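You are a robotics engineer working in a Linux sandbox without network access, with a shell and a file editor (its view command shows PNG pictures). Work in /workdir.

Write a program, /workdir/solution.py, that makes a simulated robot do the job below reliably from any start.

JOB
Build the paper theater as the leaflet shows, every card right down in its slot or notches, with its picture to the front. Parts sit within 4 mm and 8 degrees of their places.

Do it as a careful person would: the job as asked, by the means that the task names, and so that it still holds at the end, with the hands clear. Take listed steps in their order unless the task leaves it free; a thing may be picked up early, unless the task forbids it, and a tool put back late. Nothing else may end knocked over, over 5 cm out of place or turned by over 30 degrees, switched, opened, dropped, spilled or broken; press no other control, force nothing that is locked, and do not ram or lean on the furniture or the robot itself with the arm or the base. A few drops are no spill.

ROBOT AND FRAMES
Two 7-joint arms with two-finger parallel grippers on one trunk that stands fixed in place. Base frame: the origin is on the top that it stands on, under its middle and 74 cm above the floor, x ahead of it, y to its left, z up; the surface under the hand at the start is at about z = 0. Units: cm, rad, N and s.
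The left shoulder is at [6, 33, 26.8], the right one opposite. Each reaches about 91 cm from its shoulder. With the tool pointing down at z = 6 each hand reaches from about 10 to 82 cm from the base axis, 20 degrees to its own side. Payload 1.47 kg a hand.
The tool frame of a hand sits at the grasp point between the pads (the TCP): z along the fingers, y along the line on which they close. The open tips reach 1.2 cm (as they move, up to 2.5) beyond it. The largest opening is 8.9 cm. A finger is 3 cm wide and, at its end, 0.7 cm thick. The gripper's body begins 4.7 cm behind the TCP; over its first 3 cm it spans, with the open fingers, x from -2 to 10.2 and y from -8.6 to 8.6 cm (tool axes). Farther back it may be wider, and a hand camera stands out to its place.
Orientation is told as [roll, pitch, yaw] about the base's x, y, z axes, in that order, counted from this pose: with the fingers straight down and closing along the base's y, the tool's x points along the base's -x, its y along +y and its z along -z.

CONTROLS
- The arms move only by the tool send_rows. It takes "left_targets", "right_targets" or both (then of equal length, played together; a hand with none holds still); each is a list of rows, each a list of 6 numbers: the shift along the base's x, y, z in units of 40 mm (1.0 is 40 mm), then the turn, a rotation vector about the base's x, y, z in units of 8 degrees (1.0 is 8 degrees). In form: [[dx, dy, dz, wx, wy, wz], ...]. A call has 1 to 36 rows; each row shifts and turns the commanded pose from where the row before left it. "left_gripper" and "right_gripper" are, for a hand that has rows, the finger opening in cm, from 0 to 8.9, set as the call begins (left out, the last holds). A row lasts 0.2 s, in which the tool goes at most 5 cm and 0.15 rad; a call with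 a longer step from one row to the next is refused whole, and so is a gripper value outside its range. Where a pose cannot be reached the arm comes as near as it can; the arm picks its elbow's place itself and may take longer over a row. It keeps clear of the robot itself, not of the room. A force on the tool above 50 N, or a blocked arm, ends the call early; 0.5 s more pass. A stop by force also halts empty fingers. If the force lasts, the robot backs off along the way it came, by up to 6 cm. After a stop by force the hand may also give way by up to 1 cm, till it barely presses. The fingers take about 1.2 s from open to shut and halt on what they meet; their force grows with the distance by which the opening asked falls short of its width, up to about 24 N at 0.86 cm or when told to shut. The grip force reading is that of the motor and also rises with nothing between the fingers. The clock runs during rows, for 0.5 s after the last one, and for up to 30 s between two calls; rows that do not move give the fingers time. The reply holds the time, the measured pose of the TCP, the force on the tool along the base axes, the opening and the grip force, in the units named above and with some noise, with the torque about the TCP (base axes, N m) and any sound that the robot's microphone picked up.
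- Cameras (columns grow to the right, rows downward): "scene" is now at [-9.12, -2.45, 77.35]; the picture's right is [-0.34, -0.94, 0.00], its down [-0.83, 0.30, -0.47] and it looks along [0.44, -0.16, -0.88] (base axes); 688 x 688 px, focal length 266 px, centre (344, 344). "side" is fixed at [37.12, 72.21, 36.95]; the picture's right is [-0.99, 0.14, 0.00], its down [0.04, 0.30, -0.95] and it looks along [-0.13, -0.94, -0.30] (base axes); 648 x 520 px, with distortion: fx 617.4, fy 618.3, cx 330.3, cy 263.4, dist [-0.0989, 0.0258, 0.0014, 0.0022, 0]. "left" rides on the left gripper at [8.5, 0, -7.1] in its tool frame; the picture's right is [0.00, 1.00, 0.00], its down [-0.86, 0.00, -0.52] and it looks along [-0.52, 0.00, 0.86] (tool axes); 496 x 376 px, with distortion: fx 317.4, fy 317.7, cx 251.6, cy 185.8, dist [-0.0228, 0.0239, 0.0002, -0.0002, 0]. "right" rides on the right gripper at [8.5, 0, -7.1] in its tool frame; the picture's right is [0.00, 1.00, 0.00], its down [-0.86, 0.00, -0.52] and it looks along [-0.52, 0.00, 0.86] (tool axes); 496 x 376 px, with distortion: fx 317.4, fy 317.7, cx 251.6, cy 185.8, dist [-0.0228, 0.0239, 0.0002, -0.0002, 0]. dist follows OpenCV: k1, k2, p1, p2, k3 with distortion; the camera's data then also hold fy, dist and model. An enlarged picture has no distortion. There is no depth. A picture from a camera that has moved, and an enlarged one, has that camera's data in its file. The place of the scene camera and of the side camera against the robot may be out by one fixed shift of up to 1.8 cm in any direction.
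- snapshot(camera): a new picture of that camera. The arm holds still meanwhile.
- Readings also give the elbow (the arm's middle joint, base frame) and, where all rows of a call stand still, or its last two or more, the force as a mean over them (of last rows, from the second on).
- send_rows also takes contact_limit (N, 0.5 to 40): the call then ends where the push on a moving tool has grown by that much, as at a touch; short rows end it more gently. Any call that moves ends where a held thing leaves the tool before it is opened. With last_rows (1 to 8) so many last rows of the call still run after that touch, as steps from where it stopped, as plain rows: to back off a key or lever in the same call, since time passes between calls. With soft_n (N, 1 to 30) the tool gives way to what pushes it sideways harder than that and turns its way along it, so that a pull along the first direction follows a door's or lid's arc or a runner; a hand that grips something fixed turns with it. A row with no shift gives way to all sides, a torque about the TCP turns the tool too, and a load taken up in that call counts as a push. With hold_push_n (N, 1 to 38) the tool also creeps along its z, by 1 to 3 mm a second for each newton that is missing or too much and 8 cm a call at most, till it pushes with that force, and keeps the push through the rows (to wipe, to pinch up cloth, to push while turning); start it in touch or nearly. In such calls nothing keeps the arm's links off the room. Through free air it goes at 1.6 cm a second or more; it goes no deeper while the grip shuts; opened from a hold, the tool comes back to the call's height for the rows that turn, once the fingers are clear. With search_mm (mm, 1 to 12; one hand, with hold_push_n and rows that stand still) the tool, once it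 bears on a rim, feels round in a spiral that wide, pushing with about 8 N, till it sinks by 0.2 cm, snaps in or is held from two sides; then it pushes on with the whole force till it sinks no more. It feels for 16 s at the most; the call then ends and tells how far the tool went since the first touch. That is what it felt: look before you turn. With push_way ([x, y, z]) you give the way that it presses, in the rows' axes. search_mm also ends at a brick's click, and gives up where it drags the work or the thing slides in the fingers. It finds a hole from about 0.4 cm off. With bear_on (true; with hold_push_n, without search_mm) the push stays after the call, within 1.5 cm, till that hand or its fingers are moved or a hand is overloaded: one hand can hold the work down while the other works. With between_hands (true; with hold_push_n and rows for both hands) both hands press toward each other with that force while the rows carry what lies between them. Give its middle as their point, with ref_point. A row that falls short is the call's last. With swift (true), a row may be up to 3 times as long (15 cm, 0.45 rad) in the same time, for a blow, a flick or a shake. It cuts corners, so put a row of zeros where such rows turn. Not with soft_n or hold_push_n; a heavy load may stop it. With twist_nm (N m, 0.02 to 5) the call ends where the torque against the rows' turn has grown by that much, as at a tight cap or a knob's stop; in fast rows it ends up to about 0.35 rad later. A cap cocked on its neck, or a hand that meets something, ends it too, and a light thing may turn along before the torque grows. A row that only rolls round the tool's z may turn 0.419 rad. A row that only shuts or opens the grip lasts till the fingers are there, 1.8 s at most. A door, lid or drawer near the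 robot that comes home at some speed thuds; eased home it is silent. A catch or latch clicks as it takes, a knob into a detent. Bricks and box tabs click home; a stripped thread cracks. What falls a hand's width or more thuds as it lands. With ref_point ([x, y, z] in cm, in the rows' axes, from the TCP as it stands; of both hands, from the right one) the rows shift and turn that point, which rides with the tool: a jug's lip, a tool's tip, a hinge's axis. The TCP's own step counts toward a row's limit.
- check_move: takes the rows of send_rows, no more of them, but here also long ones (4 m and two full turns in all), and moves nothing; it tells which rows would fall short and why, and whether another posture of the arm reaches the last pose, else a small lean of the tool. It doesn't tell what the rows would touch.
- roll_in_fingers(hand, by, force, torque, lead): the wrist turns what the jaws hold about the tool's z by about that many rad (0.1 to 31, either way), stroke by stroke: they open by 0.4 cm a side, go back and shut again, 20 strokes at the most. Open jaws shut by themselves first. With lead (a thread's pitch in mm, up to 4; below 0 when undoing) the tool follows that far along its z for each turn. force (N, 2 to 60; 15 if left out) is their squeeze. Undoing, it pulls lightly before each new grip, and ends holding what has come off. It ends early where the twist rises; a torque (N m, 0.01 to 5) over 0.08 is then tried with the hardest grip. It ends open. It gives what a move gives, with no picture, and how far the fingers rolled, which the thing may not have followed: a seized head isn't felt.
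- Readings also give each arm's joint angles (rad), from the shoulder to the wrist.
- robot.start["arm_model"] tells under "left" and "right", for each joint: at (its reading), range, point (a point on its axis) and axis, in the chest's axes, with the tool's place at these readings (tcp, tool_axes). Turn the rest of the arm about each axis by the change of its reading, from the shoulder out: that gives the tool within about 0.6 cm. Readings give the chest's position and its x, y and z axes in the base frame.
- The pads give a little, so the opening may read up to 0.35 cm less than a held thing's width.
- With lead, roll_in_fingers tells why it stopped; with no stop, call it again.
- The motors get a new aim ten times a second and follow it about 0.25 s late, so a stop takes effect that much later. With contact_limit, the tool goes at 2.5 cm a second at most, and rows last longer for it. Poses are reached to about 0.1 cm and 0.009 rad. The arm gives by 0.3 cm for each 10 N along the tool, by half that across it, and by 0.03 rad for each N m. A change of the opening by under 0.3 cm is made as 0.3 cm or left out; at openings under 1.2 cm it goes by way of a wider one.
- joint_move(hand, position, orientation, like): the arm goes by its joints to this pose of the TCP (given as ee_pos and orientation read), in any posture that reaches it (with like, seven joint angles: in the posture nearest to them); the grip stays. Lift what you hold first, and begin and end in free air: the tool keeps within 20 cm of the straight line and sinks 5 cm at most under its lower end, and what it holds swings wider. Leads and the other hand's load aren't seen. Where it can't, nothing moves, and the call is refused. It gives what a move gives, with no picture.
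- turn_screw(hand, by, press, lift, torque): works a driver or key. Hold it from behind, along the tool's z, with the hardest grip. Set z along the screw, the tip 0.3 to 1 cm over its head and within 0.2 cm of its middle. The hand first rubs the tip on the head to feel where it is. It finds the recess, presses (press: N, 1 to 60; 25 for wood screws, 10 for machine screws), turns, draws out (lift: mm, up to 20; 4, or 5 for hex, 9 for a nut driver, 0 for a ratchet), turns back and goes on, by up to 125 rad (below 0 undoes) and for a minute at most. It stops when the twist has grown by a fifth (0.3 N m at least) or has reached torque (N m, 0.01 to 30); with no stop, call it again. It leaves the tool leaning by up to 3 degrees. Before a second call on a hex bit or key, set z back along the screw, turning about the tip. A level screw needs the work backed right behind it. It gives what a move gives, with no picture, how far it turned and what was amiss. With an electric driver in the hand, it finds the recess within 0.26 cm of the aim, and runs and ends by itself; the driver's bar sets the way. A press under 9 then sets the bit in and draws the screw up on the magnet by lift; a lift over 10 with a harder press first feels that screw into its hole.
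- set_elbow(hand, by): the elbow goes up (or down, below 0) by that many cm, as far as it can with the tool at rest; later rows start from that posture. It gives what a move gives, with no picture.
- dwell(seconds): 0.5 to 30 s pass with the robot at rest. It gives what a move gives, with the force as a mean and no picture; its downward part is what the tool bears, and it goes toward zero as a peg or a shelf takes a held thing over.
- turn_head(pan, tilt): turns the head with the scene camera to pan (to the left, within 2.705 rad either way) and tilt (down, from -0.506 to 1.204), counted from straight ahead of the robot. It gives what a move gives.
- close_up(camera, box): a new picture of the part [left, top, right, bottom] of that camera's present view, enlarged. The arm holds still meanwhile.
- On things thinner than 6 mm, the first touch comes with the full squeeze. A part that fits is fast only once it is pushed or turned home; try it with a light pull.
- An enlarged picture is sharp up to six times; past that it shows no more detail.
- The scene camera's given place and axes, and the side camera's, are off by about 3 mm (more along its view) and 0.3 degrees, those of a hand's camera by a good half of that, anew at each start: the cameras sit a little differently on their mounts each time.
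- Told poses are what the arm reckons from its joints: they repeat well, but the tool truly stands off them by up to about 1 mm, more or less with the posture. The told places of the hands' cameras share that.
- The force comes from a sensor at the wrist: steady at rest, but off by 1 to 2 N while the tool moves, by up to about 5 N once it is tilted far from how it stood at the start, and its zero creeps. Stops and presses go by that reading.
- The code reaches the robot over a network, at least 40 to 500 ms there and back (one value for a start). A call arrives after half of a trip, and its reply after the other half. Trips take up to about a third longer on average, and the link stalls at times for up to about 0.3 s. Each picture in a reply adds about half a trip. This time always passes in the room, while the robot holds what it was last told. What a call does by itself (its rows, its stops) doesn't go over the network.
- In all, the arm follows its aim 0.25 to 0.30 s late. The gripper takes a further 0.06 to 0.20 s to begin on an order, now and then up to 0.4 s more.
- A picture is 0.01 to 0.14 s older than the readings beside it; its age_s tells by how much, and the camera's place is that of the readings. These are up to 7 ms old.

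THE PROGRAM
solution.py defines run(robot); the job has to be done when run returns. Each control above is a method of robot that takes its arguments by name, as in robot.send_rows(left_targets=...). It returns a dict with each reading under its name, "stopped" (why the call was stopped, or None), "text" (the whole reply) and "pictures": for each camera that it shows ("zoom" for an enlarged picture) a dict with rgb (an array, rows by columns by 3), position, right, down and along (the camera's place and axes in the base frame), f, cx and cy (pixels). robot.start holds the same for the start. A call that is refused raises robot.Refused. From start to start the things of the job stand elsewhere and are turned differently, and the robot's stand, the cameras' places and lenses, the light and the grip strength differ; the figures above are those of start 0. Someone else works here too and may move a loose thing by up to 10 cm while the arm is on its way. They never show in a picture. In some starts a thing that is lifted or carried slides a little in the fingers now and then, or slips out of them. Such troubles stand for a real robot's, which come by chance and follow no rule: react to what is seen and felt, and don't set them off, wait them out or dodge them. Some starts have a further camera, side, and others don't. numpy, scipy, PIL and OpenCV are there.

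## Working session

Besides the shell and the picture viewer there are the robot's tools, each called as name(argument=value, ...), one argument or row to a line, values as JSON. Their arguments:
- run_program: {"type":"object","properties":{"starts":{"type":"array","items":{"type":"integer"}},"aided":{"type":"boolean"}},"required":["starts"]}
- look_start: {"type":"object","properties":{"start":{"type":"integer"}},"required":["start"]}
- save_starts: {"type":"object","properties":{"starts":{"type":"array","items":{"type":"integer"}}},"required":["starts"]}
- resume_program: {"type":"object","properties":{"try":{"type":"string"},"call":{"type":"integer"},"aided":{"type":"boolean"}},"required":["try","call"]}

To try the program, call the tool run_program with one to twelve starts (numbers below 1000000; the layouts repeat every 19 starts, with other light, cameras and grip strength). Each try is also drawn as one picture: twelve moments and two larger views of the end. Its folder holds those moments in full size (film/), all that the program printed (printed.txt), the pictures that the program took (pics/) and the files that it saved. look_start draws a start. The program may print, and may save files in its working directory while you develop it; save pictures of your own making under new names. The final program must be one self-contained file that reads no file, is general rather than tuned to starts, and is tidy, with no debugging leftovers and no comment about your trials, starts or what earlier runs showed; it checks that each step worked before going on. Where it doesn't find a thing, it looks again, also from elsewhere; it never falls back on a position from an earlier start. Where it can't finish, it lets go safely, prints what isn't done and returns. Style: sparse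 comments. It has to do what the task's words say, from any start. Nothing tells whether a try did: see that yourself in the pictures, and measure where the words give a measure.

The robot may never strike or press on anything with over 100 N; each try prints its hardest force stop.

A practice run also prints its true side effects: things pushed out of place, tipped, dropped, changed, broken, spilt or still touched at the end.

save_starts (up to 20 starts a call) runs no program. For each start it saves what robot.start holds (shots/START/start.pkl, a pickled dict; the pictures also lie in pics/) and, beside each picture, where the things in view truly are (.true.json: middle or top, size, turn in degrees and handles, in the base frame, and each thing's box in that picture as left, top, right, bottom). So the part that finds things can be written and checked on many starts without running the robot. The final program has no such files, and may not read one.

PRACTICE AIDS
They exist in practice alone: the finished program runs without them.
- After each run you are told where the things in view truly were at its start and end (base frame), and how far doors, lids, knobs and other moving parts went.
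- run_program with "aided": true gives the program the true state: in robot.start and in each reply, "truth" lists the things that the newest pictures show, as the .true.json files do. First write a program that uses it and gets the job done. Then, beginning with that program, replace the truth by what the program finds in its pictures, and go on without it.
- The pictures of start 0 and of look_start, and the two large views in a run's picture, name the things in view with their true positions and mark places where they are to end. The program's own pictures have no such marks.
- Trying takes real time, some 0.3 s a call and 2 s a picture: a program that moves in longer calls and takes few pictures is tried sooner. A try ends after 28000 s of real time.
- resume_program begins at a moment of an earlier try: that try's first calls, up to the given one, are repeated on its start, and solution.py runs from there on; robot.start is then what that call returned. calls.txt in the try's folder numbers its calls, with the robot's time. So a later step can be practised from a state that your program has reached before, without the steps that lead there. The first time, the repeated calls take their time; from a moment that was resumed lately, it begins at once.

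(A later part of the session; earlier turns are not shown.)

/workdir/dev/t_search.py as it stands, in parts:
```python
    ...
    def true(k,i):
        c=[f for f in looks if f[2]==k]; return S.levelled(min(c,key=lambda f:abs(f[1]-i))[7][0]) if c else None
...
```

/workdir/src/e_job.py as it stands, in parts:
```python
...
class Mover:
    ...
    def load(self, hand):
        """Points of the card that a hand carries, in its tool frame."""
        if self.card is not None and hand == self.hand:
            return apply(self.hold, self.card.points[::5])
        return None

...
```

View /workdir/runs/070_start135/pics/377_zoom.png

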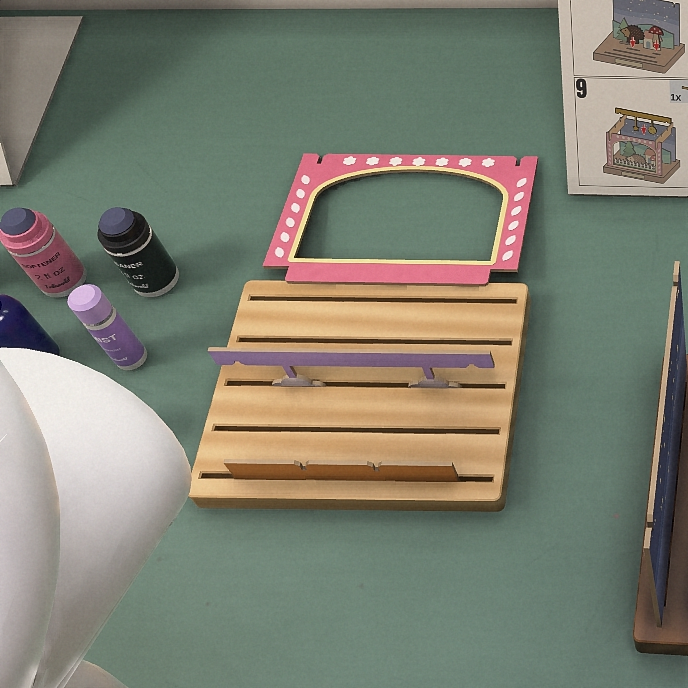

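```bash
cd /workdir && cat dev/mk.py dev/wrap.py; cat dev/t_salv.py | head -60; python3 -c "
import json
for t in json.load(open('shots/135/pics/000_scene.true.json')): print(t)" 2>&1 | cut -c1-220 | head -40
```

```text
#!/usr/bin/env python3
# mk.py [final] [cards=0,1] [resume=run:call] [extra=file]
import sys,glob,pickle,base64
code=''.join(open(f).read() for f in sorted(glob.glob('/workdir/src/*.py')))
a=dict(x.split('=',1) if '=' in x else (x,1) for x in sys.argv[1:])
if 'final' not in a:
    code+=open('/workdir/dev/wrap.py').read()
    if 'cards' in a: code+="DEV['cards']=[%s]\n"%a['cards']
    if 'resume' in a:
        run,call=a['resume'].split(':'); d=pickle.load(open(f'/workdir/runs/{run}/log.pkl','rb'))
        code+="DEV['resume']=%r\nDEV['start']=%r\n"%(base64.b64encode(d['states'][int(call)]),base64.b64encode(pickle.dumps({k:d['start'][k] for k in ('arm_model',)})))
        code+="DEV['ov']=%r\n"%base64.b64encode(pickle.dumps(d['ov']))
    if 'extra' in a: code+=''.join(open(f).read() for f in a['extra'].split(','))
    if 'py' in a: code+=a['py']+'\n'
compile(code,'solution.py','exec'); open('/workdir/solution.py','w').write(code); print(len(code.splitlines()),'lines')


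# ======== development wrapper (not part of the final program)
import pickle, traceback, time, base64
np.set_printoptions(precision=3, suppress=True, linewidth=220)
DEV = dict(cards=None, resume=None, extra=None)
class Proxy:
    def __init__(s, robot):
        s._r = robot; s.start = robot.start; s.Refused = robot.Refused; s.log = []; s.t = 0; s.truth = {}; s.n = 0; s.npic = 0
    def __getattr__(s, name):
        def f(**k):
            s.n += 1
            try: r = getattr(s._r, name)(**k)
            except s.Refused as e:
                print('   REFUSED #%d' % s.n, name, k.get('hand'), np.round(k.get('like', 0), 2), e); s.log.append((s.n, name, k, {'refused': str(e)})); raise
            s.t = r.get('t', s.t)
            s.npic += len(r.get('pictures') or {})
            slim = {a: b for a, b in r.items() if a != 'pictures'}
            slim['pictures'] = {c: {a: b for a, b in p.items() if a != 'rgb'} for c, p in (r.get('pictures') or {}).items()}
            s.log.append((s.n, name, k, slim))
            if r.get('stopped') and 'as much as was asked' not in r['stopped']: print('   STOP #%d' % s.n, name, r['stopped'][:200])
            for key in r:
                if 'out of reach' in key: print('   SHORT #%d' % s.n, r[key][:150])
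                if 'sound' in key or 'hear' in key: print('   SOUND #%d' % s.n, key, r[key])
            return r
        return f
def boards(b): return dict(base=b.base, sky=b.holders[0], arch=b.holders[1])
def fp(p): return '(%.2f %.2f %.2f°)' % (p[0, 3], p[1, 3], math.degrees(yaw_of(p)))
def wrap_method(cls, name, after):
    orig = getattr(cls, name)
    def f(self, *a, **k):
        try: r = orig(self, *a, **k)
        except Exception as e:
            if not hasattr(e, 'told'): e.told = 1; print('   ! #%d %s: %s %s' % (PX.n, name, type(e).__name__, e))
            raise
        if after: after(self, r, *a, **k)
        return r
    setattr(cls, name, f)
_fit_board, _fit_card, _camera_fix = fit_board, fit_card, camera_fix
LAST = {}; FITS = []
def fit_board(view, board, pose, cards, reach):
    r = _fit_board(view, board, pose, cards, reach); LAST['b'] = (r, inverse(pose) @ r.pose, reach)
    FITS.append(('board', PX.npic, [k for k, b in boards(BD).items() if b is board][0], view.pose, pose, [(c.name, l) for c, l in cards], reach, tuple(r), np.packbits(view.clear))); return r
def fit_card(view, card, pose, *a, **k):
    r = _fit_card(view, card, pose, *a, **k); LAST['c'] = r if LAST.get('cn') != PX.n or r.quality > LAST['c'].quality else LAST['c']; LAST['cn'] = PX.n
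    FITS.append(('card', PX.npic, card.name, view.pose, pose, a, k, tuple(r), np.packbits(view.clear))); return r
def camera_fix(*a):
    r = _camera_fix(*a); print('  camera_fix', r[0][:3, 3], rotvec(r[0]) * 1000, fp(r[1].pose), 'q%.2f n%d' % r[1][1:]); return r
def _look(self, r, hand, board, *a, **k):
    f, d, reach = LAST['b']; print('  #%d look %s q%.2f n%d reach %g d%s' % (PX.n, fp(board.pose), f.quality, f.count, reach, fp(d)))
def _show(self, r, *a):
    d = inverse(self.plan.hold) @ self.hold; print('  #%d show q%.2f d' % (PX.n, LAST['c'].quality), d[[0, 2], 3], '%.2f°' % math.degrees(rotvec(d)[1]), 'raw', np.round((inverse(self.rig.tool(self.hand) @ self.plan.hold) @ LAST['c'].pose)[[0, 2], 3], 2))
def _plan(self, p, card, *a):
    LAST['hold'] = p.hold; t = inverse(p.hold)
    print('== %s #%d t%.0f %s cost %.1f lean %.0f u %.1f' % (card.name, PX.n, PX.t, p.hand, p.cost, math.degrees(math.atan2(-t[0, 2], -t[2, 2])), t[0, 3]))
    STATES[PX.n] = snapshot_state(BD)
STATES = {}
def berth_state(b, c, berth):
    if berth is None: return None
    if berth in c.seats + c.rests: return (c.seats + c.rests).index(berth)
    return (b.boards.index(berth.board), berth.local, berth.depth)
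def berth_from(b, c, s):
    return None if s is None else (c.seats + c.rests)[s] if isinstance(s, int) else Berth(b.boards[s[0]], s[1], s[2])
OV = {}
def snapshot_state(b):
    cur = LAST.get('cur', b.cards[0])
    if b.overview is not None and not OV:
        v = b.overview.view
        OV.update(view={k: x for k, x in v.__dict__.items() if k not in ('rgb', 'clear')}, jpg=cv2.imencode('.jpg', v.rgb.astype(np.uint8), [1, 93])[1], boards=[x.pose for x in b.boards], joints={h: b.rig.joints(h) for h in HANDS})
    return pickle.dumps(dict(boards={k: v.pose for k, v in boards(b).items()}, cards=[(berth_state(b, c, c.berth), c.home, c.facing_known) for c in b.cards], mount=b.mount_error, head=b.head_error,
        trail=b.trail, cur=b.cards.index(cur), origin=berth_state(b, cur, b.tried.origin if b.tried else None), headview={k: (v if k not in ('rgb', 'clear') else None) for k, v in b.rig.head.__dict__.items()}))
def restore_state(b, blob):
    d = pickle.loads(base64.b64decode(blob)); OV.update(pickle.loads(base64.b64decode(DEV['ov'])))
    v = View(dict(PX.start['pictures']['scene'], rgb=cv2.imdecode(OV['jpg'], 1))); v.__dict__.update(OV['view'])
    for x, p in zip(b.boards, OV['boards']): x.pose = p
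    joints = b.rig.joints; b.rig.joints = lambda h: OV['joints'][h]; b.overview = b.sighting(v, np.array([25, 0, 0])); b.rig.joints = joints
    for k, v in d['boards'].items(): boards(b)[k].pose = v
    for c, (s, home, fk) in zip(b.cards, d['cards']): c.berth, c.home, c.facing_known = berth_from(b, c, s), home, fk
    b.mount_error, b.head_error, b.trail = d['mount'], d['head'], d['trail']
    cur = b.cards[d['cur']]; DEV['first'] = d['cur']; DEV['origin'] = (cur, berth_from(b, cur, d['origin']))
    b.rig.head = View(PX.start['pictures']['scene']); b.rig.head.__dict__.update({k: v for k, v in d['headview'].items() if v is not None})
_line = Rig.line
def line(self, hand, poses, pace=2.5, limit=None, rest=0):
    r = _line(self, hand, poses, pace, limit, rest)
    if pace < 0.3 or not r:
        hold = BD.hold if BD.card is not None else np.eye(4)
        e = inverse(poses[-1] @ hold) @ self.tool(hand) @ hold
        print('    #%d line %s z%.2f err' % (PX.n, 'ok  ' if r else 'STOP', (self.tool(hand) @ hold)[2, 3]), np.round(e[:3, 3], 2), np.round(rotvec(e) * 1000), 'F', self.state[hand + '_ft_force'], self.opening(hand), limit)
    return r
Rig.line = line
_swing = Rig.swing
def swing(self, hand, pose, posture):
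    r = _swing(self, hand, pose, posture); d = self.joints(hand) - posture
    if np.abs(d).max() > 0.4: print('    #%d swing posture off' % PX.n, d)
    return r
Rig.swing = swing
wrap_method(Builder, 'look', _look); wrap_method(Builder, 'show', _show); wrap_method(Planner, 'plan', _plan)
wrap_method(Builder, 'search', lambda s, r, v, b: r and print('  #%d found' % PX.n, b.name, fp(b.pose)))
wrap_method(Builder, 'calibrate', lambda s, r, h: print('  head', h, apply(s.head_error[h], (15, 0, 29)) - (15, 0, 29), rotvec(s.head_error[h]) * 1000))
for _n in ('advance', 'calibrate_mount', 'find'): wrap_method(Builder, _n, None)
wrap_method(Builder, 'feed_in', lambda s, r, *a: print('  fed %.2f' % r))
wrap_method(Builder, 'press_home', lambda s, r, *a: print('  pressed'))
wrap_method(Planner, 'press_plan', lambda s, r, *a: print('  press with', r[0], 'yaw %.0f lean %.0f tip %s cost %.1f' % (math.degrees(yaw_of(r[1] @ TOOL_DOWN)), math.degrees(math.asin(-r[1][0, 2])), np.round(apply(r[1], (0, 0, TIP)), 2), r[2].cost)))
def pose_text(card, p): return 'c(%.1f %.1f %.1f) n%s up%s' % (*apply(p, card.centre), np.round(p[:3, 1], 2), np.round(p[:3, 2], 2))
TRUE = {}
def true_text(card):
    key = 'notched rail' if 'rail' in card.name else card.name; ts = [t for t in BD.rig.state.get('truth', []) if t['name'].startswith(key)]
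    return ' '.join('T%s y%.0f t%.0f' % (t['centre'], t['yaw'], t['tilt']) for t in ts)
_verdict = Hunt.verdict
def verdict(self, *a):
    t = time.process_time(); r = _verdict(self, *a)
    print('  #%d verdict n%d r%.2f l%.2f' % (PX.n, len(self.sightings), *r[1:]), pose_text(self.card, r[0]), 'mid', np.round(apply(r[0], (0, 0, self.card.height / 2)), 1), true_text(self.card)); FITS.append(('verdict', PX.npic, self.card.name, r, [s.view.pose for s in self.sightings])); return r
Hunt.verdict = verdict
_recover = Builder.recover
def recover(self, card):
    STATES[PX.n] = snapshot_state(self); print('>> recover %s #%d t%.0f' % (card.name, PX.n, PX.t)); _recover(self, card)
    if card.berth: print('  berth', card.berth.board.name, fp(card.berth.local), card.facing_known)
Builder.recover = recover
def _grasp(self, g):
    if not g.plan: return print('  no grasp')
    h = inverse(g.plan.hold); print('  grasp %s c%.1f lean %.0f tip(%.1f %.1f) pitch %.0f z%s -> %s' % (g.plan.hand, g.cost, math.degrees(math.atan2(-h[0, 2], -h[2, 2])), *apply(h, (0, 0, TIP))[::2], math.degrees(math.asin((inverse(self.pose) @ g.tool)[1, 2])), np.round(g.tool[:3, 2], 2), g.plan.landing.berth and g.plan.landing.berth.board.name))
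wrap_method(Salvage, 'grasp', _grasp)
wrap_method(Salvage, 'slide', lambda s, r: print('  slide', r and '%s c%.1f n%d %s lean %.0f edge %.2f turn %.0f to %s' % (r.hand, r.cost, len(r.tools), 'press' if r.bears_down else 'shove', math.degrees(math.acos(min(1, -r.tools[0][2, 2]))), s.terrain.edge, math.degrees(yaw_of(r.tools[-1] @ inverse(r.tools[0]))), pose_text(s.card, r.tools[-1] @ inverse(r.tools[1 - r.bears_down]) @ s.pose))))
wrap_method(Rig, 'wipe', lambda s, r, h, p, f: print('    #%d wiped err' % PX.n, np.round((s.tool(h) - p[-1])[:3, 3], 2), np.round(rotvec(s.tool(h) @ inverse(p[-1])) * 1000), 'F', s.state[h + '_ft_force']))
wrap_method(Builder, 'lay_down', lambda s, r: print('  #%d laid down' % PX.n, s.trail[0]))
wrap_method(Builder, 'shut_on', lambda s, r, c, h, *a: s.tried.poses and print('  #%d shut' % PX.n, r, s.rig.opening(h), s.rig.state[h + '_ft_force']))
wrap_method(Builder, 'survey', lambda s, r: print('  edge %.2f' % table_edge(s.overview)))
_pict = shows_a_picture
def shows_a_picture(view, card, pose):
    r = _pict(view, card, pose); print('    picture', r, 'front toward camera', view.eye(pose)[1] < 0); return r
_marks = rim_marks; MARKS = {}
def rim_marks(view, card, others):
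    r = _marks(view, card, others); MARKS.setdefault(card.name, []).append(r); return r
def mark_text(v):
    a, n = sum(v); s = a / (n + 5); return '%.2f%+.2f/%d' % (s[0], s[0] - s[1:].max(), n[0])
def _astray(self, r):
    print('  #%d inspected' % PX.n, 'views %d' % max(map(len, MARKS.values()), default=0), ' '.join('%s %s' % (k.split()[0], mark_text(v)) for k, v in MARKS.items()), '! ASTRAY %s' % [(c.name, round(s[2, 0], 2), round(s[2, 3], 2)) for c, s in r] if r else ''); MARKS.clear()
    if r and 'truth' in self.rig.state: report(self.rig.state['truth'], 'NOW')
wrap_method(Builder, 'astray', _astray)
wrap_method(Builder, 'take_down', lambda s, r, c: print('  taken down', c.name))
def report(truth, tag='TRUTH'):
    b = [t for t in truth if t['name'] == 'theater base']
    if not b: return print('NO BASE IN TRUTH')
    pose = planar(*b[0]['centre'][:2], deg(b[0]['yaw'])); out = []; bad = 0
    mine = BD.base.pose
    if mine is not None and abs(wrap(yaw_of(mine) - yaw_of(pose))) < deg(0.7) and norm((mine - pose)[:2, 3]) < 0.15: pose = planar(*b[0]['centre'][:2], yaw_of(mine))
    for c in BD.cards:
        want = apply(c.seats[0].local, (0, 0, c.height / 2)); key = 'notched rail' if 'rail' in c.name else c.name
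        ts = [t for t in truth if t['name'].startswith(key)]
        if not ts: out.append(c.name + ' ?'); continue
        t = min(ts, key=lambda t: norm(apply(inverse(pose), t['centre']) - want)); e = apply(inverse(pose), t['centre']) - want
        a = math.degrees(wrap(deg(t['yaw']) - yaw_of(pose @ c.seats[0].local))); a = (a + 90) % 180 - 90 if 'rail' in c.name else a
        ok = norm(e) < 0.4 and abs(a) < 8 and t['tilt'] < 8; bad += not ok
        out.append('%s%s %.2f %.2f %.2f y%.0f t%d' % ('' if ok else 'BAD ', c.name.split()[0], *e, a, t['tilt']))
    print(tag + ' bad=%d:' % bad, ' | '.join(out))
_init = Builder.__init__
def init(self, robot):
    global BD
    _init(self, robot); BD = self
    if DEV['resume']:
        restore_state(self, DEV['resume']); self.prepare = self.inspect if DEV.get('inspect') else lambda: None
    for i, c in enumerate(self.cards):
        if DEV['cards'] is not None and i not in DEV['cards']: c.jolts = 99
Builder.__init__ = init
_advance = Builder.advance
def advance(self, card):
    LAST['cur'] = card
    if DEV.get('origin') and DEV['origin'][0] is card: self.tried.origin = DEV.pop('origin')[1] or self.tried.origin
    r = _advance(self, card)
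    if r and DEV['extra']: DEV['extra'](self, card)
    return r
Builder.advance = advance
_run = run
def run(robot):
    global PX
    PX = Proxy(robot)
    if DEV['resume'] and 'arm_model' not in robot.start: PX.start = {**pickle.loads(base64.b64decode(DEV['start'])), **{k: v for k, v in robot.start.items() if k != 'pictures'}}
    if DEV['resume']: PX.start = dict(PX.start); PX.start['pictures'] = {'scene': dict(rgb=np.zeros((688, 688, 3), np.uint8), right=[1,0,0], down=[0,1,0], along=[0,0,1], position=[0,0,0], f=1, cx=1, cy=1)}
    t0 = time.process_time(); import sys; out = sys.stdout; sys.stdout = open('log.txt', 'w', buffering=1)
    try: _run(PX)
    except Trouble as e: print('GAVE UP', e)
    except Exception: traceback.print_exc(file=__import__('sys').stdout)
    finally:
        try:
            BD.head_view(apply(BD.base.pose, corners((-12, 12, -10, 10, 0, 17))), 'left')
            if 'truth' in BD.rig.state: report(BD.rig.state['truth'])
        except Exception: traceback.print_exc(file=__import__('sys').stdout)
        print('END t%.0f calls %d pics %d cpu %.0f' % (PX.t, PX.n, PX.npic, time.process_time() - t0))
        sys.stdout = out; print(' '.join(l[:60].strip() for l in open('log.txt') if l.startswith(('TRUTH bad', 'Not fin', 'Traceback', 'END')))[:200])
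        pickle.dump(dict(log=PX.log, states=STATES, ov=OV, fits=FITS, start={k: v for k, v in PX.start.items() if k != 'pictures'}), open('log.pkl', 'wb'))
import sys; KEYS=sys.argv[1:]; sys.argv=['','x']; sys.path.insert(0,'/workdir/dev')
from t_find import *
REF={**pickle.load(open('/workdir/dev/ref.pkl','rb'))}; ims=[]
for key in KEYS or keys:
    d=D[key]; base,H,C,card=world(S,d); P=S.Planner(d['start'],base,C); _,boards,sg=sightings(d,(-1,0,1)); pose=REF[key]; t=time.time()
    T=S.Terrain(boards,[c for c in C if c.berth],[overview(d)]+sg,S.apply(pose,card.fine)); sv=S.Salvage(P,card,pose,T,[]); t1=time.time()
    g=sv.grasp(); t2=time.time(); txt='-'
    if g.plan:
        h=S.inverse(g.plan.hold); pit=np.degrees(np.arcsin((S.inverse(pose)@g.tool)[1,2]))
        txt='%s c%.1f lean %.0f tip(%.1f %.1f) pitch %.0f -> %s'%(g.plan.hand,g.cost,np.degrees(np.arctan2(-h[0,2],-h[2,2])),*S.apply(h,(0,0,S.TIP))[::2],pit,g.plan.landing.berth and g.plan.landing.berth.board.name[:7])
    s=sv.slide() if not(g.plan and g.plan.landing.berth) else None
    print(key,card.name[:7],'edge %.2f'%T.edge,txt,'| slide',s and '%s c%.1f n%d press%d lean %.0f'%(s.hand,s.cost,len(s.tools),s.bears_down,np.degrees(np.arccos(-s.tools[0][2,2]))),'t %.1f %.1f %.1f'%(t1-t,t2-t1,time.time()-t2),flush=True)
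    if not(g.plan and g.plan.landing.berth):
        im=np.clip(60+T.heights*12,0,255).astype(np.uint8)[...,None].repeat(3,2); m=sv.way_to_edge() if abs(pose[2,1])>0.75 else None
        pl=lambda p,c: cv2.polylines(im,[np.array(S.map_cells(S.apply(p,S.upright(card.loops[0])))[::-1]).T.astype(np.int32).copy()],True,c,1)
        for M in (sv.motions(m)[::-4] if m is not None else []): pl(M@pose,(0,200,255))
        pl(pose,(0,0,255))
        if s:
            pl(s.tools[-1]@S.inverse(s.tools[1-s.bears_down])@pose,(0,255,0))
            for T_ in s.tools[[0,-1]]: cv2.polylines(im,[np.array(S.map_cells(S.apply(T_,[(-1.5,-.7,S.TIP),(1.5,-.7,S.TIP),(1.5,.7,S.TIP),(-1.5,.7,S.TIP)]))[::-1]).T.astype(np.int32).copy()],True,(255,0,255) if s.bears_down else (255,255,0),1)
        im=im[30:370,70:540][::-1,::-1].copy(); cv2.putText(im,key,(2,14),0,0.5,(0,0,255)); ims.append(im)
pickle.dump(ims,open('/tmp/ims%d.pkl'%(len(KEYS)%2),'wb'))
time_s
things
```

```bash
cd /workdir && cat src/d_rig.py; sed -n 175,333p src/a_kit.py; sed -n 1,110p src/c_vision2.py
```

```text
# ---------------------------------------------------------------- the robot's controls

ROW_UNIT = np.repeat([4, deg(8)], 3)
ROW_GRAIN = np.repeat([0.01, 0.002], 3)


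class Rig:
    """The robot's controls and readings in terms of poses."""

    def __init__(self, robot):
        self.robot = robot
        self.state = dict(robot.start)
        self.aim = {hand: self.tool(hand) for hand in HANDS}
        self.head = None

    def call(self, control, **arguments):
        try:
            reply = getattr(self.robot, control)(**arguments)
        except self.robot.Refused as refusal:
            raise Trouble(f"{control} was refused: {refusal}") from refusal
        self.state.update(reply)
        return reply

    def tool(self, hand):
        pose = shift(*self.state[f"{hand}_ee_pos"])
        pose[:3, :3] = Rotation.from_euler("xyz", self.state[f"{hand}_orientation"]).as_matrix()
        return pose @ TOOL_DOWN

    def joints(self, hand):
        return np.array(self.state[f"{hand}_joint angles"])

    def opening(self, hand):
        return self.state[f"{hand}_opening"]

    def rows(self, hand, rows, **options):
        """Sends rows; tells whether all of them were played."""
        options = {name: value for name, value in options.items() if value is not None}
        for first in range(0, len(rows), 36):
            options[f"{hand}_targets"] = np.asarray(rows[first:first + 36], float).tolist()
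            if self.call("send_rows", **options)["stopped"]:
                return False
        return True

    def steps(self, hand, poses, pace):
        """Rows that go straight from pose to pose, so many cm each, and the poses that they pass."""
        rows, passed = [], [self.aim[hand]]
        for end in poses:
            start = passed[-1]
            way, twist = end[:3, 3] - start[:3, 3], rotvec(end @ inverse(start))
            count = max(1, math.ceil(norm(way) / pace), math.ceil(norm(twist) / min(0.12, 0.06 * pace)))
            path = np.round(np.linspace(0, np.r_[way, twist], count + 1) / ROW_GRAIN) * ROW_GRAIN
            rows.extend(np.diff(path, axis=0) / ROW_UNIT)
            passed += [shift(*start[:3, 3]) @ nudge(move) @ shift(*-start[:3, 3]) @ start for move in path[1:]]
        return rows, passed

    def settle(self, hand, aim):
        """Notes where the arm now aims, which its readings show only roughly; tells whether it is there."""
        there = are_close(aim, self.tool(hand), 0.6, 0.025)
        self.aim[hand] = aim if there else self.tool(hand)
        return there

    def line(self, hand, poses, pace=2.5, limit=None, rest=0):
        """Goes through poses; tells whether it got through without a touch."""
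        rows, passed = self.steps(hand, poses, pace)
        if not self.rows(hand, rows + [np.zeros(6)] * rest, contact_limit=limit):
            tool = self.tool(hand)
            nearest = min(passed, key=lambda pose: norm((pose - tool)[:3, 3]) + 20 * norm(rotvec(inverse(pose) @ tool)))
            self.settle(hand, shift(z=tool[2, 3] - nearest[2, 3]) @ nearest)
            return False
        if not self.settle(hand, passed[-1]):
            raise OutOfReach(f"the {hand} arm fell short")
        return True

    def wipe(self, hand, poses, bear_down):
        """From a touch, goes level through poses, bearing down by the arm's own give or else just clear."""
        up, limit = (-0.4, 24) if bear_down else (0.07, 4)
        self.rows(hand, [np.r_[0, 0, up / 2, 0, 0, 0] / ROW_UNIT] * 2)
        for _ in range(5):
            self.aim[hand] = start = self.tool(hand)
            ahead = shift(z=start[2, 3] - poses[0, 2, 3]) @ poses[norm((poses[:-1] - start)[:, :2, 3]).argmin() + 1:]
            through = self.rows(hand, self.steps(hand, ahead, 0.3)[0], contact_limit=limit)
            if through or are_close(start, self.tool(hand), 0.3, 1):
                break
        self.aim[hand] = self.tool(hand)

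    def follow(self, hand, shifts, pace):
        """Takes the tool through shifts from its place, stretch by stretch, as near as it will go."""
        poses = [shift(*way) @ self.aim[hand] for way in shifts]
        for first in range(0, len(poses), 8):
            with contextlib.suppress(OutOfReach):
                self.line(hand, poses[first:first + 8], pace)

    def rise(self, hand, by, pace=2.5):
        self.follow(hand, [(0, 0, by)], pace)

    def fingers(self, hand, opening):
        self.rows(hand, [np.zeros(6)] * 3, **{f"{hand}_gripper": opening})

    def pause(self, hand):
        self.rows(hand, [np.zeros(6)])

    def swing(self, hand, pose, posture):
        """Goes by the joints; tells whether it got there unhindered."""
        angles = Rotation.from_matrix((pose @ TOOL_DOWN)[:3, :3]).as_euler("xyz")
        reply = self.call("joint_move", hand=hand, position=pose[:3, 3].tolist(), orientation=angles.tolist(),
                          like=posture.tolist())
        return self.settle(hand, pose) and not reply["stopped"]

    def felt_a_drop(self):
        return "left the tool" in (self.state.get("stopped") or "")

    def snapshot(self, camera):
        return View(self.call("snapshot", camera=camera)["pictures"][camera])

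    def face_the_table(self):
        self.call("turn_head", pan=0.0, tilt=1.0)
        self.head = self.snapshot("scene")

    def close_up(self, points):
        """An enlarged scene picture that takes in some points."""
        pixels = self.head.project(points)
        size = np.array(self.head.rgb.shape[1::-1])
        half = np.clip(np.ptp(pixels, axis=0).max() / 2, size.min() / 12, size.min() / 2)
        middle = np.clip((pixels.min(0) + pixels.max(0)) / 2, half, size - half)
        box = np.round(np.r_[middle - half, middle + half]).astype(int).tolist()
        return View(self.call("close_up", camera="scene", box=box)["pictures"]["zoom"])
        (0.7, 0), (0.63, 0.77), (1.14, 1.37), (0.35, 1.5), (0.25, 1.7)]
MOON = arc(0, 1.4, 1.4, 1.4, 100, 440, 18)
CLOUD = (arc(0, 1.2, 1.1, 1.1, 103, 160, 4) + arc(-1.1, 0.8, 0.8, 0.8, 90, 270, 7)
         + arc(1.2, 0.7, 0.7, 0.7, -90, 90, 7) + arc(0, 1.2, 1.1, 1.1, 12, 77, 4))
PINE = mirrored(tab(1.2) + [(1.4, TAB), (1.4, 1.9), (0.5, 1.9), (0.5, 2.5), (2.7, 2.5), (1.4, 4.3),
                            (2.2, 4.3), (1.03, 6.1), (1.6, 6.1), (0, 9.3)])
COTTAGE = mirrored(tab(2) + [(2.5, TAB), (2.5, 4.5), (3.1, 4.5), (1.9, 6.9)])
COTTAGE[7:7] = [(1.5, 6.9), (1.5, 7.7), (0.85, 7.7), (0.85, 6.9)]
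HEDGEHOG = (tab(1.7) + [(2.7, TAB), (3.25, 1.8), (2.95, 2.27), (3.38, 2.72), (2.95, 3.1), (3.25, 3.55),
                        (2.7, 3.77), (2.8, 4.3), (2.2, 4.4), (2.2, 4.95), (1.3, 5.2), (0.3, 5.4),
                        (-0.7, 5.1), (-1.7, 4.3), (-3.6, 3.25), (-3.6, 2.95), (-2.4, 2.1), (-2.4, TAB)]
            + [(-u, z) for u, z in tab(1.7)[::-1]])
TOADSTOOL = mirrored(tab(0.9) + [(1.1, TAB), (0.65, 4.1)] + arc(0, 4.1, 2.1, 2.2, 0, 82, 7))
RAIL = mirrored(notch(6, 0, 1.0, 0.4) + [(7.5, 0), (7.5, 3.4)] + notch(2.4, 3.4, -0.9, 0.28))

Grip = namedtuple("Grip", "u z lean cost")


class Board:
    """The theater's base or a card holder: a slotted block; a slot is (u, v, half length)."""

    def __init__(self, name, half_depth, top, slots):
        self.name = name
        self.half_size = (10.5, half_depth)
        self.top = top
        self.slots = slots
        self.pose = None
        self.just_found = self.vouched_for = False


class Berth:
    """Where a card stands on a board, and how deep it goes in there."""

    def __init__(self, board, local, depth):
        self.board, self.local, self.depth = board, local, depth
        self.is_slot = local[2, 3] < board.top

    @property
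    def pose(self):
        return self.board.pose @ self.local


class Card:
    """A part of the kit: its shape, its berths in the holders and in the theater, and where it is now."""

    def __init__(self, name, hue, outline, rests, seats, grips, releases=(np.eye(4),), window=None):
        self.name, self.hue, self.rests, self.seats = name, hue, rests, seats
        self.grips, self.releases = grips, releases
        self.berth, self.home, self.facing_known = rests[0], False, True
        self.stance, self.jolts = np.eye(4), 0
        self.is_like_wood = 15 < hue < 50
        self.loops = [np.array(loop, float) for loop in (outline, window) if loop]
        u, z = self.loops[0].T
        self.height, self.half_width = z.max(), np.abs(u).max()
        self.crown, self.half_foot = u[z > self.height - 0.005].mean(), np.abs(u[z < 0.05]).max()
        self.mask = mask = np.zeros((150, 200), np.uint8)
        cv2.fillPoly(mask, [np.round(loop * 10 + (100, 0)).astype(np.int32) for loop in self.loops], 1)
        self.inside, self.fine = (upright(np.argwhere(mask[::step, ::step].T) * step / 10 - (10, 0)) for step in (6, 2))
        self.centre = self.fine.mean(0)
        self.points = np.vstack([self.inside, upright(outline_samples(self.loops, 0.6)[0]), upright(self.loops[0])])
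        self.tree = KDTree(self.fine)
        self.strips = []
        for row in range(0, 150, 5):
            ends = np.flatnonzero(np.diff(np.r_[0, mask[row:row + 5].any(0), 0])) / 10 - 10.05
            self.strips += [(a, b, row / 10, min(row / 10 + 0.5, self.height)) for a, b in ends.reshape(-1, 2)]

    def mismatch(self, pose, other):
        """How far the card at one pose sticks out of itself at another."""
        return self.tree.query(apply(inverse(other) @ pose, self.points))[0].max()

    def stances(self):
        """How the card may stand in its berth: right down, raised, or cocked on either shoulder."""
        shoulder = self.half_foot + 0.7
        angles = np.minimum(np.array([0.7, 1.2]) / (2 * shoulder - 0.5), (0.16, 0.28))
        return ([shift(z=z) for z in (0, 0.7, 1.4)]
                + [shift(side * shoulder, 0, TAB) @ turn(y=side * angle) @ shift(-side * shoulder, 0, -TAB)
                   for side in (-1, 1) for angle in angles])

    def high_spot(self):
        """Where along the card a press brings it down from its stance."""
        if not self.stance[2, 0]:
            return self.crown
        return max(self.loops[0], key=lambda point: point @ (math.copysign(0.7, self.stance[2, 0]), 1))[0]


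def outline_samples(loops, step, margin=0.0):
    """Evenly spread points on counter-clockwise loops, and the outward normals there."""
    points, normals = [], []
    for loop in loops:
        loop = np.asarray(loop, float)
        for a, b in zip(loop, np.roll(loop, -1, 0)):
            length = norm(b - a)
            if length > 2 * margin + 0.05:
                along = (b - a) / length
                count = max(1, round((length - 2 * margin) / step))
                for s in margin + (np.arange(count) + 0.5) * (length - 2 * margin) / count:
                    points.append(a + s * along)
                    normals.append((along[1], -along[0]))
    return np.array(points), np.array(normals)


def top_grips(z, places=(0,), lowest=0.0, cost=0.0):
    """Finger tips at height z of the card, upright or leaning in the card's plane."""
    return [Grip(u - 0.8 * math.sin(lean), max(z, lowest + 1.55 * abs(math.sin(lean))), lean,
                 cost + 0.25 * abs(u - places[0]) + 2.7 * abs(lean))
            for u in places for lean in np.radians([0, 15, -15, 28, -28, 40, -40])]


def end_grips(height_left, height_right):
    """Leaning grips at a card's ends, which keep the knuckles beside a taller neighbour."""
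    return [Grip(side * u, z, side * deg(lean), cost)
            for u, lean, cost in ((8.3, 36, 0), (7.8, 45, 0.5), (8.5, 30, 0.35))
            for side, z in ((-1, height_left), (1, height_right))]


def part_way(depth, tilt):
    """Where the night sky leaves the knuckles no room, a card is let go part way in, tilted forward."""
    return shift(z=TAB) @ turn(x=deg(tilt)) @ shift(z=-depth)


def make_kit():
    """The base, the two holders, and the cards in the leaflet's order."""
    base = Board("theater base", 7.6, 2.2, [(0, 6, 8.17), (0, 3.6, 7.17), (-4.6, 1.2, 1.37), (3.4, 1.2, 2.17),
                                            (-1.2, -1.2, 1.87), (5.6, -1.2, 1.07), (0, -3.6, 6.17), (0, -6, 7.67)])
    rows = [(0, v, 9.97) for v in (-7.2, -3.6, 0, 3.6, 7.2)]
    one, two = (Board(f"holder of the {tallest}", 8.8, 1.8, rows) for tallest in ("night sky", "stage arch"))

    def packed(holder, u, v):
        return [Berth(holder, shift(u, v, 0.5) @ turn(z=yaw), 1.3) for yaw in (0, np.pi)]

    def slot(u, v):
        return [Berth(base, shift(u, v, 0.7), TAB)]

    def across(u):
        return [Berth(base, shift(u, 0, 12.5) @ turn(z=deg(yaw)), 2.2) for yaw in (90, -90)]

    def hung(v, z):
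        return [Berth(base, shift(0, v, z), 1.4)]

    rail_grips = top_grips(1.7, (0, 4.4, -4.4), 1.6)
    return base, (one, two), [
        Card("night sky", 228, tall_outline(8), packed(one, 0, 7.2), slot(0, 6),
             top_grips(8.8) + top_grips(11.3, cost=4)),
        Card("hill", 165, hill_outline(), packed(two, 0, 3.6) + packed(one, 0, 7.2), slot(0, 3.6),
             end_grips(4.1, 3.7) + top_grips(6.7, (2.4,), cost=1), (np.eye(4), part_way(0.45, 7))),
        Card("pine tree", 125, PINE, packed(one, 5.2, 0), slot(-4.6, 1.2), top_grips(7.5), [part_way(0.8, 2)]),
        Card("cottage", 25, COTTAGE, packed(two, 4, -3.6), slot(3.4, 1.2), top_grips(5.4), [part_way(0.55, 5)]),
        Card("hedgehog", 22, HEDGEHOG, packed(one, -4.2, 0), slot(-1.2, -1.2), top_grips(3.2, (0.5,))),
        Card("toadstool", 10, TOADSTOOL, packed(two, -5, -3.6), slot(5.6, -1.2), top_grips(4.1)),
        Card("fence", 95, fence_outline(), packed(one, 0, -7.2), slot(0, -3.6), top_grips(1.85, (0, 3.75, -3.75), 1.8)),
        Card("stage arch", 345, tall_outline(7.5), packed(two, 0, 7.2), slot(0, -6),
             top_grips(10.3) + top_grips(11.6, cost=4), window=ARCH_WINDOW),
        Card("left rail", 32, RAIL, packed(two, 0, -7.2), across(-8), rail_grips),
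        Card("right rail", 32, RAIL, packed(one, 0, -3.6), across(8), rail_grips),
        Card("moon hanger", 48, hanger_outline(5.2, ((-2.6, STAR), (3, MOON))), packed(one, 0, 3.6),
             hung(2.4, 9.3), top_grips(3.4)),
        Card("cloud hanger", 262, hanger_outline(3.9, ((-4.8, CLOUD), (4.8, CLOUD))), packed(two, 0, 0),
             hung(-2.4, 10.6), top_grips(2.1, lowest=1.8)),
    ]


# ---------------------------------------------------------------- finding a fallen card

SLOT_KIND, HIDING_KIND = 4, 5
CELL = 0.35
IN_PLANE = np.array([1, 0.1, 1, 0.1, 1, 0.1])
GRID = np.array([144, 144, 60])
PLAY = (-0.2, 0, 0.2)


def sight_lines(view):
    """Unit vectors along every second pixel's line of sight."""
    rows, columns = np.mgrid[:view.rgb.shape[0]:2, :view.rgb.shape[1]:2]
    flat = (np.stack([columns, rows], -1) - view.centre) / view.focal
    flat = cv2.undistortPoints(flat.reshape(-1, 1, 2), np.eye(3), np.array(view.lens, float)).reshape(flat.shape)
    lines = np.insert(flat, 2, 1, axis=-1) @ view.pose[:3, :3].T
    return (lines / norm(lines)[..., None]).astype(np.float32)


def over_slots(board, local, half_width):
    return np.any([(np.abs(local[..., 0] - u) < half + half_width - MOUTH) & (np.abs(local[..., 1] - v) < half_width)
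                   for u, v, half in board.slots], 0)


def known_hits(eye, lines, boards, cards, spheres):
    """For the table (kind 0), each board (1 to 3) and all else that is known: how far lines of sight go to it."""
    yield 0, -eye[2] / np.minimum(lines[..., 2], -1e-3)
    for kind, board in enumerate(boards, 1):
        local, origin = lines @ board.pose[:3, :3] + 1e-9, apply(inverse(board.pose), eye)
        box = np.array([(-board.half_size[0], -board.half_size[1], 0), (*board.half_size, board.top)])
        ends = (box - origin)[:, None, None] / local
        near, far = ends.min(0).max(-1), ends.max(0).min(-1)
        reach = np.where(near < far, near, np.inf)
        yield kind, reach
        yield SLOT_KIND, np.where(over_slots(board, origin + near[..., None] * local, MOUTH), reach - 0.01, np.inf)
    for card in cards:
        local, origin = lines @ card.berth.pose[:3, :3] + 1e-9, apply(inverse(card.berth.pose), eye)
        widened = cv2.dilate(np.pad(card.mask, 5), np.ones((5, 5)))
        for side in np.linspace(-1, 1, 5) * (0.25 + 0.02 * card.height):
            reach = (side - origin[1]) / local[..., 1]
            pixels = ((origin + reach[..., None] * local)[..., ::2] * 10 + (105, 5)).astype(np.float32)
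            hit = cv2.remap(widened, pixels, None, cv2.INTER_NEAREST) & (reach > 0)
            yield HIDING_KIND, np.where(hit, reach, np.inf)
    for *centre, radius in spheres[norm(spheres[:, :3] - eye) > spheres[:, 3] + 3]:
        along = lines @ (centre - eye)
        inside = radius ** 2 + along ** 2 - norm(centre - eye) ** 2
        yield HIDING_KIND, np.where((inside > 0) & (along > 0), along - np.sqrt(np.abs(inside)), np.inf)


def rim_marks(view, card, others):
    """For each stance of a card: how much of its pale top rim shows, and how much of it is in sight."""
    pose, eye = card.berth.pose, view.pose[:3, 3]
    rim = Edges(*map(upright, outline_samples(card.loops[:1], 0.2, 0.05)))
    rim = chosen(rim, rim.points[:, 2] > max(0.45 * card.height, 3))
    points = np.array([apply(pose @ shift(play) @ stance, rim.points) for stance in card.stances() for play in PLAY])
    distance = norm(points - eye)
    hits = known_hits(eye, (points - eye) / distance[..., None], [], others, MAST_SPHERES)
    in_sight = (np.min([reach for _, reach in hits], 0) > distance) & (facing(rim, view.eye(pose)) > 0.25)
    span = 9 + (round(0.5 * card.height) if card.berth.is_slot else 4)
    colours, clear = view.sample(points.reshape(-1, 1, 3) + np.arange(-span, span + 1)[:, None] * 0.05 * pose[:3, 1])
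    in_sight = (in_sight.ravel() & clear.all(1)).reshape(-1, len(PLAY), len(rim.points), 1)
    pale = gaussian_filter1d(np.log(colours @ PALE + 15), 1.5).reshape(*in_sight.shape[:3], -1)
    ridge = np.tanh(short_of(np.maximum(pale[..., :-12], pale[..., 12:]), pale[..., 6:-6]) / 0.3)
    return np.array([(ridge * in_sight).sum(2).max((1, 2)), in_sight.sum(2).max((1, 2))])


class Sighting:
    """A view compared with the known scene, at half its resolution."""

    def __init__(self, view, boards, cards, spheres, middle):
        self.view, eye, lines = view, view.pose[:3, 3], sight_lines(view)
        self.depth = np.where(view.clear[::2, ::2], np.inf, 0).astype(np.float32)
        self.kinds = np.full(self.depth.shape, HIDING_KIND, np.uint8)
        for kind, reach in known_hits(eye, lines, boards, cards, spheres):
            self.kinds[reach < self.depth] = kind
            self.depth = np.minimum(self.depth, reach, dtype=np.float32)
        colours = np.log(cv2.GaussianBlur(view.rgb, (0, 0), 0.8) + 8)
        near = norm((eye + lines * self.depth[..., None] - middle)[..., :2]) < 26
        self.strange = self.strangeness(colours[::2, ::2], near)
        slope = np.hypot(*(norm(cv2.Sobel(colours, -1, *way)) for way in ((1, 0), (0, 1)))) / 8
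        slope = cv2.dilate(slope, np.ones((5, 5)))[::2, ::2]
        self.plain = (cv2.morphologyEx(self.kinds, cv2.MORPH_GRADIENT, np.ones((3, 3))) == 0) & (self.kinds < SLOT_KIND)
        self.edgy = np.tanh((slope - 1.5 * np.median(slope) - 0.02) / 0.06) * ~grown(~self.plain, 3)

    def strangeness(self, colours, near):
        """From -1 where the table's, a board's or a slot's own colour shows to 1 where it does not; 0 if unknown."""
        shade = colours.mean(-1)
        tint = colours - shade[..., None]
        strange, judged = np.ones(shade.shape, np.float32), np.zeros(shade.shape, bool)
        for kind in range(SLOT_KIND):
            region = self.kinds == kind
            sample = near & ~grown(~region, 3)
            if sample.sum() < 80:
                continue
            light = shade - np.median(shade[sample])
            terms = np.stack([np.ones_like(light), np.clip(light, -1.2, 0.3)], -1)
            off = norm(tint - np.median(tint[sample], axis=0))
            for _ in range(3):
                alike = sample & (off < 2.5 * np.median(off[sample]))
                usual = np.linalg.solve(terms[alike].T @ terms[alike] + np.diag([0, 3.0]), terms[alike].T @ tint[alike])
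                off = norm(tint - terms @ usual)
            odd = np.clip(off / (1.6 * np.median(off[sample]) + 0.015 + 0.05 * short_of(light, -0.3)) - 1.8, -1, 1)
            odd = np.maximum(odd, np.clip((np.abs(light) - 0.6) / 0.3, -1, 0.3 if kind else -1))
            around = grown(region, 5)
            if kind:
                slots = around & (self.kinds == SLOT_KIND)
                odd[slots] = np.clip((cv2.erode(light, np.ones((3, 3))) + 0.45) / 0.2, -1, 1)[slots]
                region |= slots
            strange[around] = np.minimum(strange, odd)[around]
```

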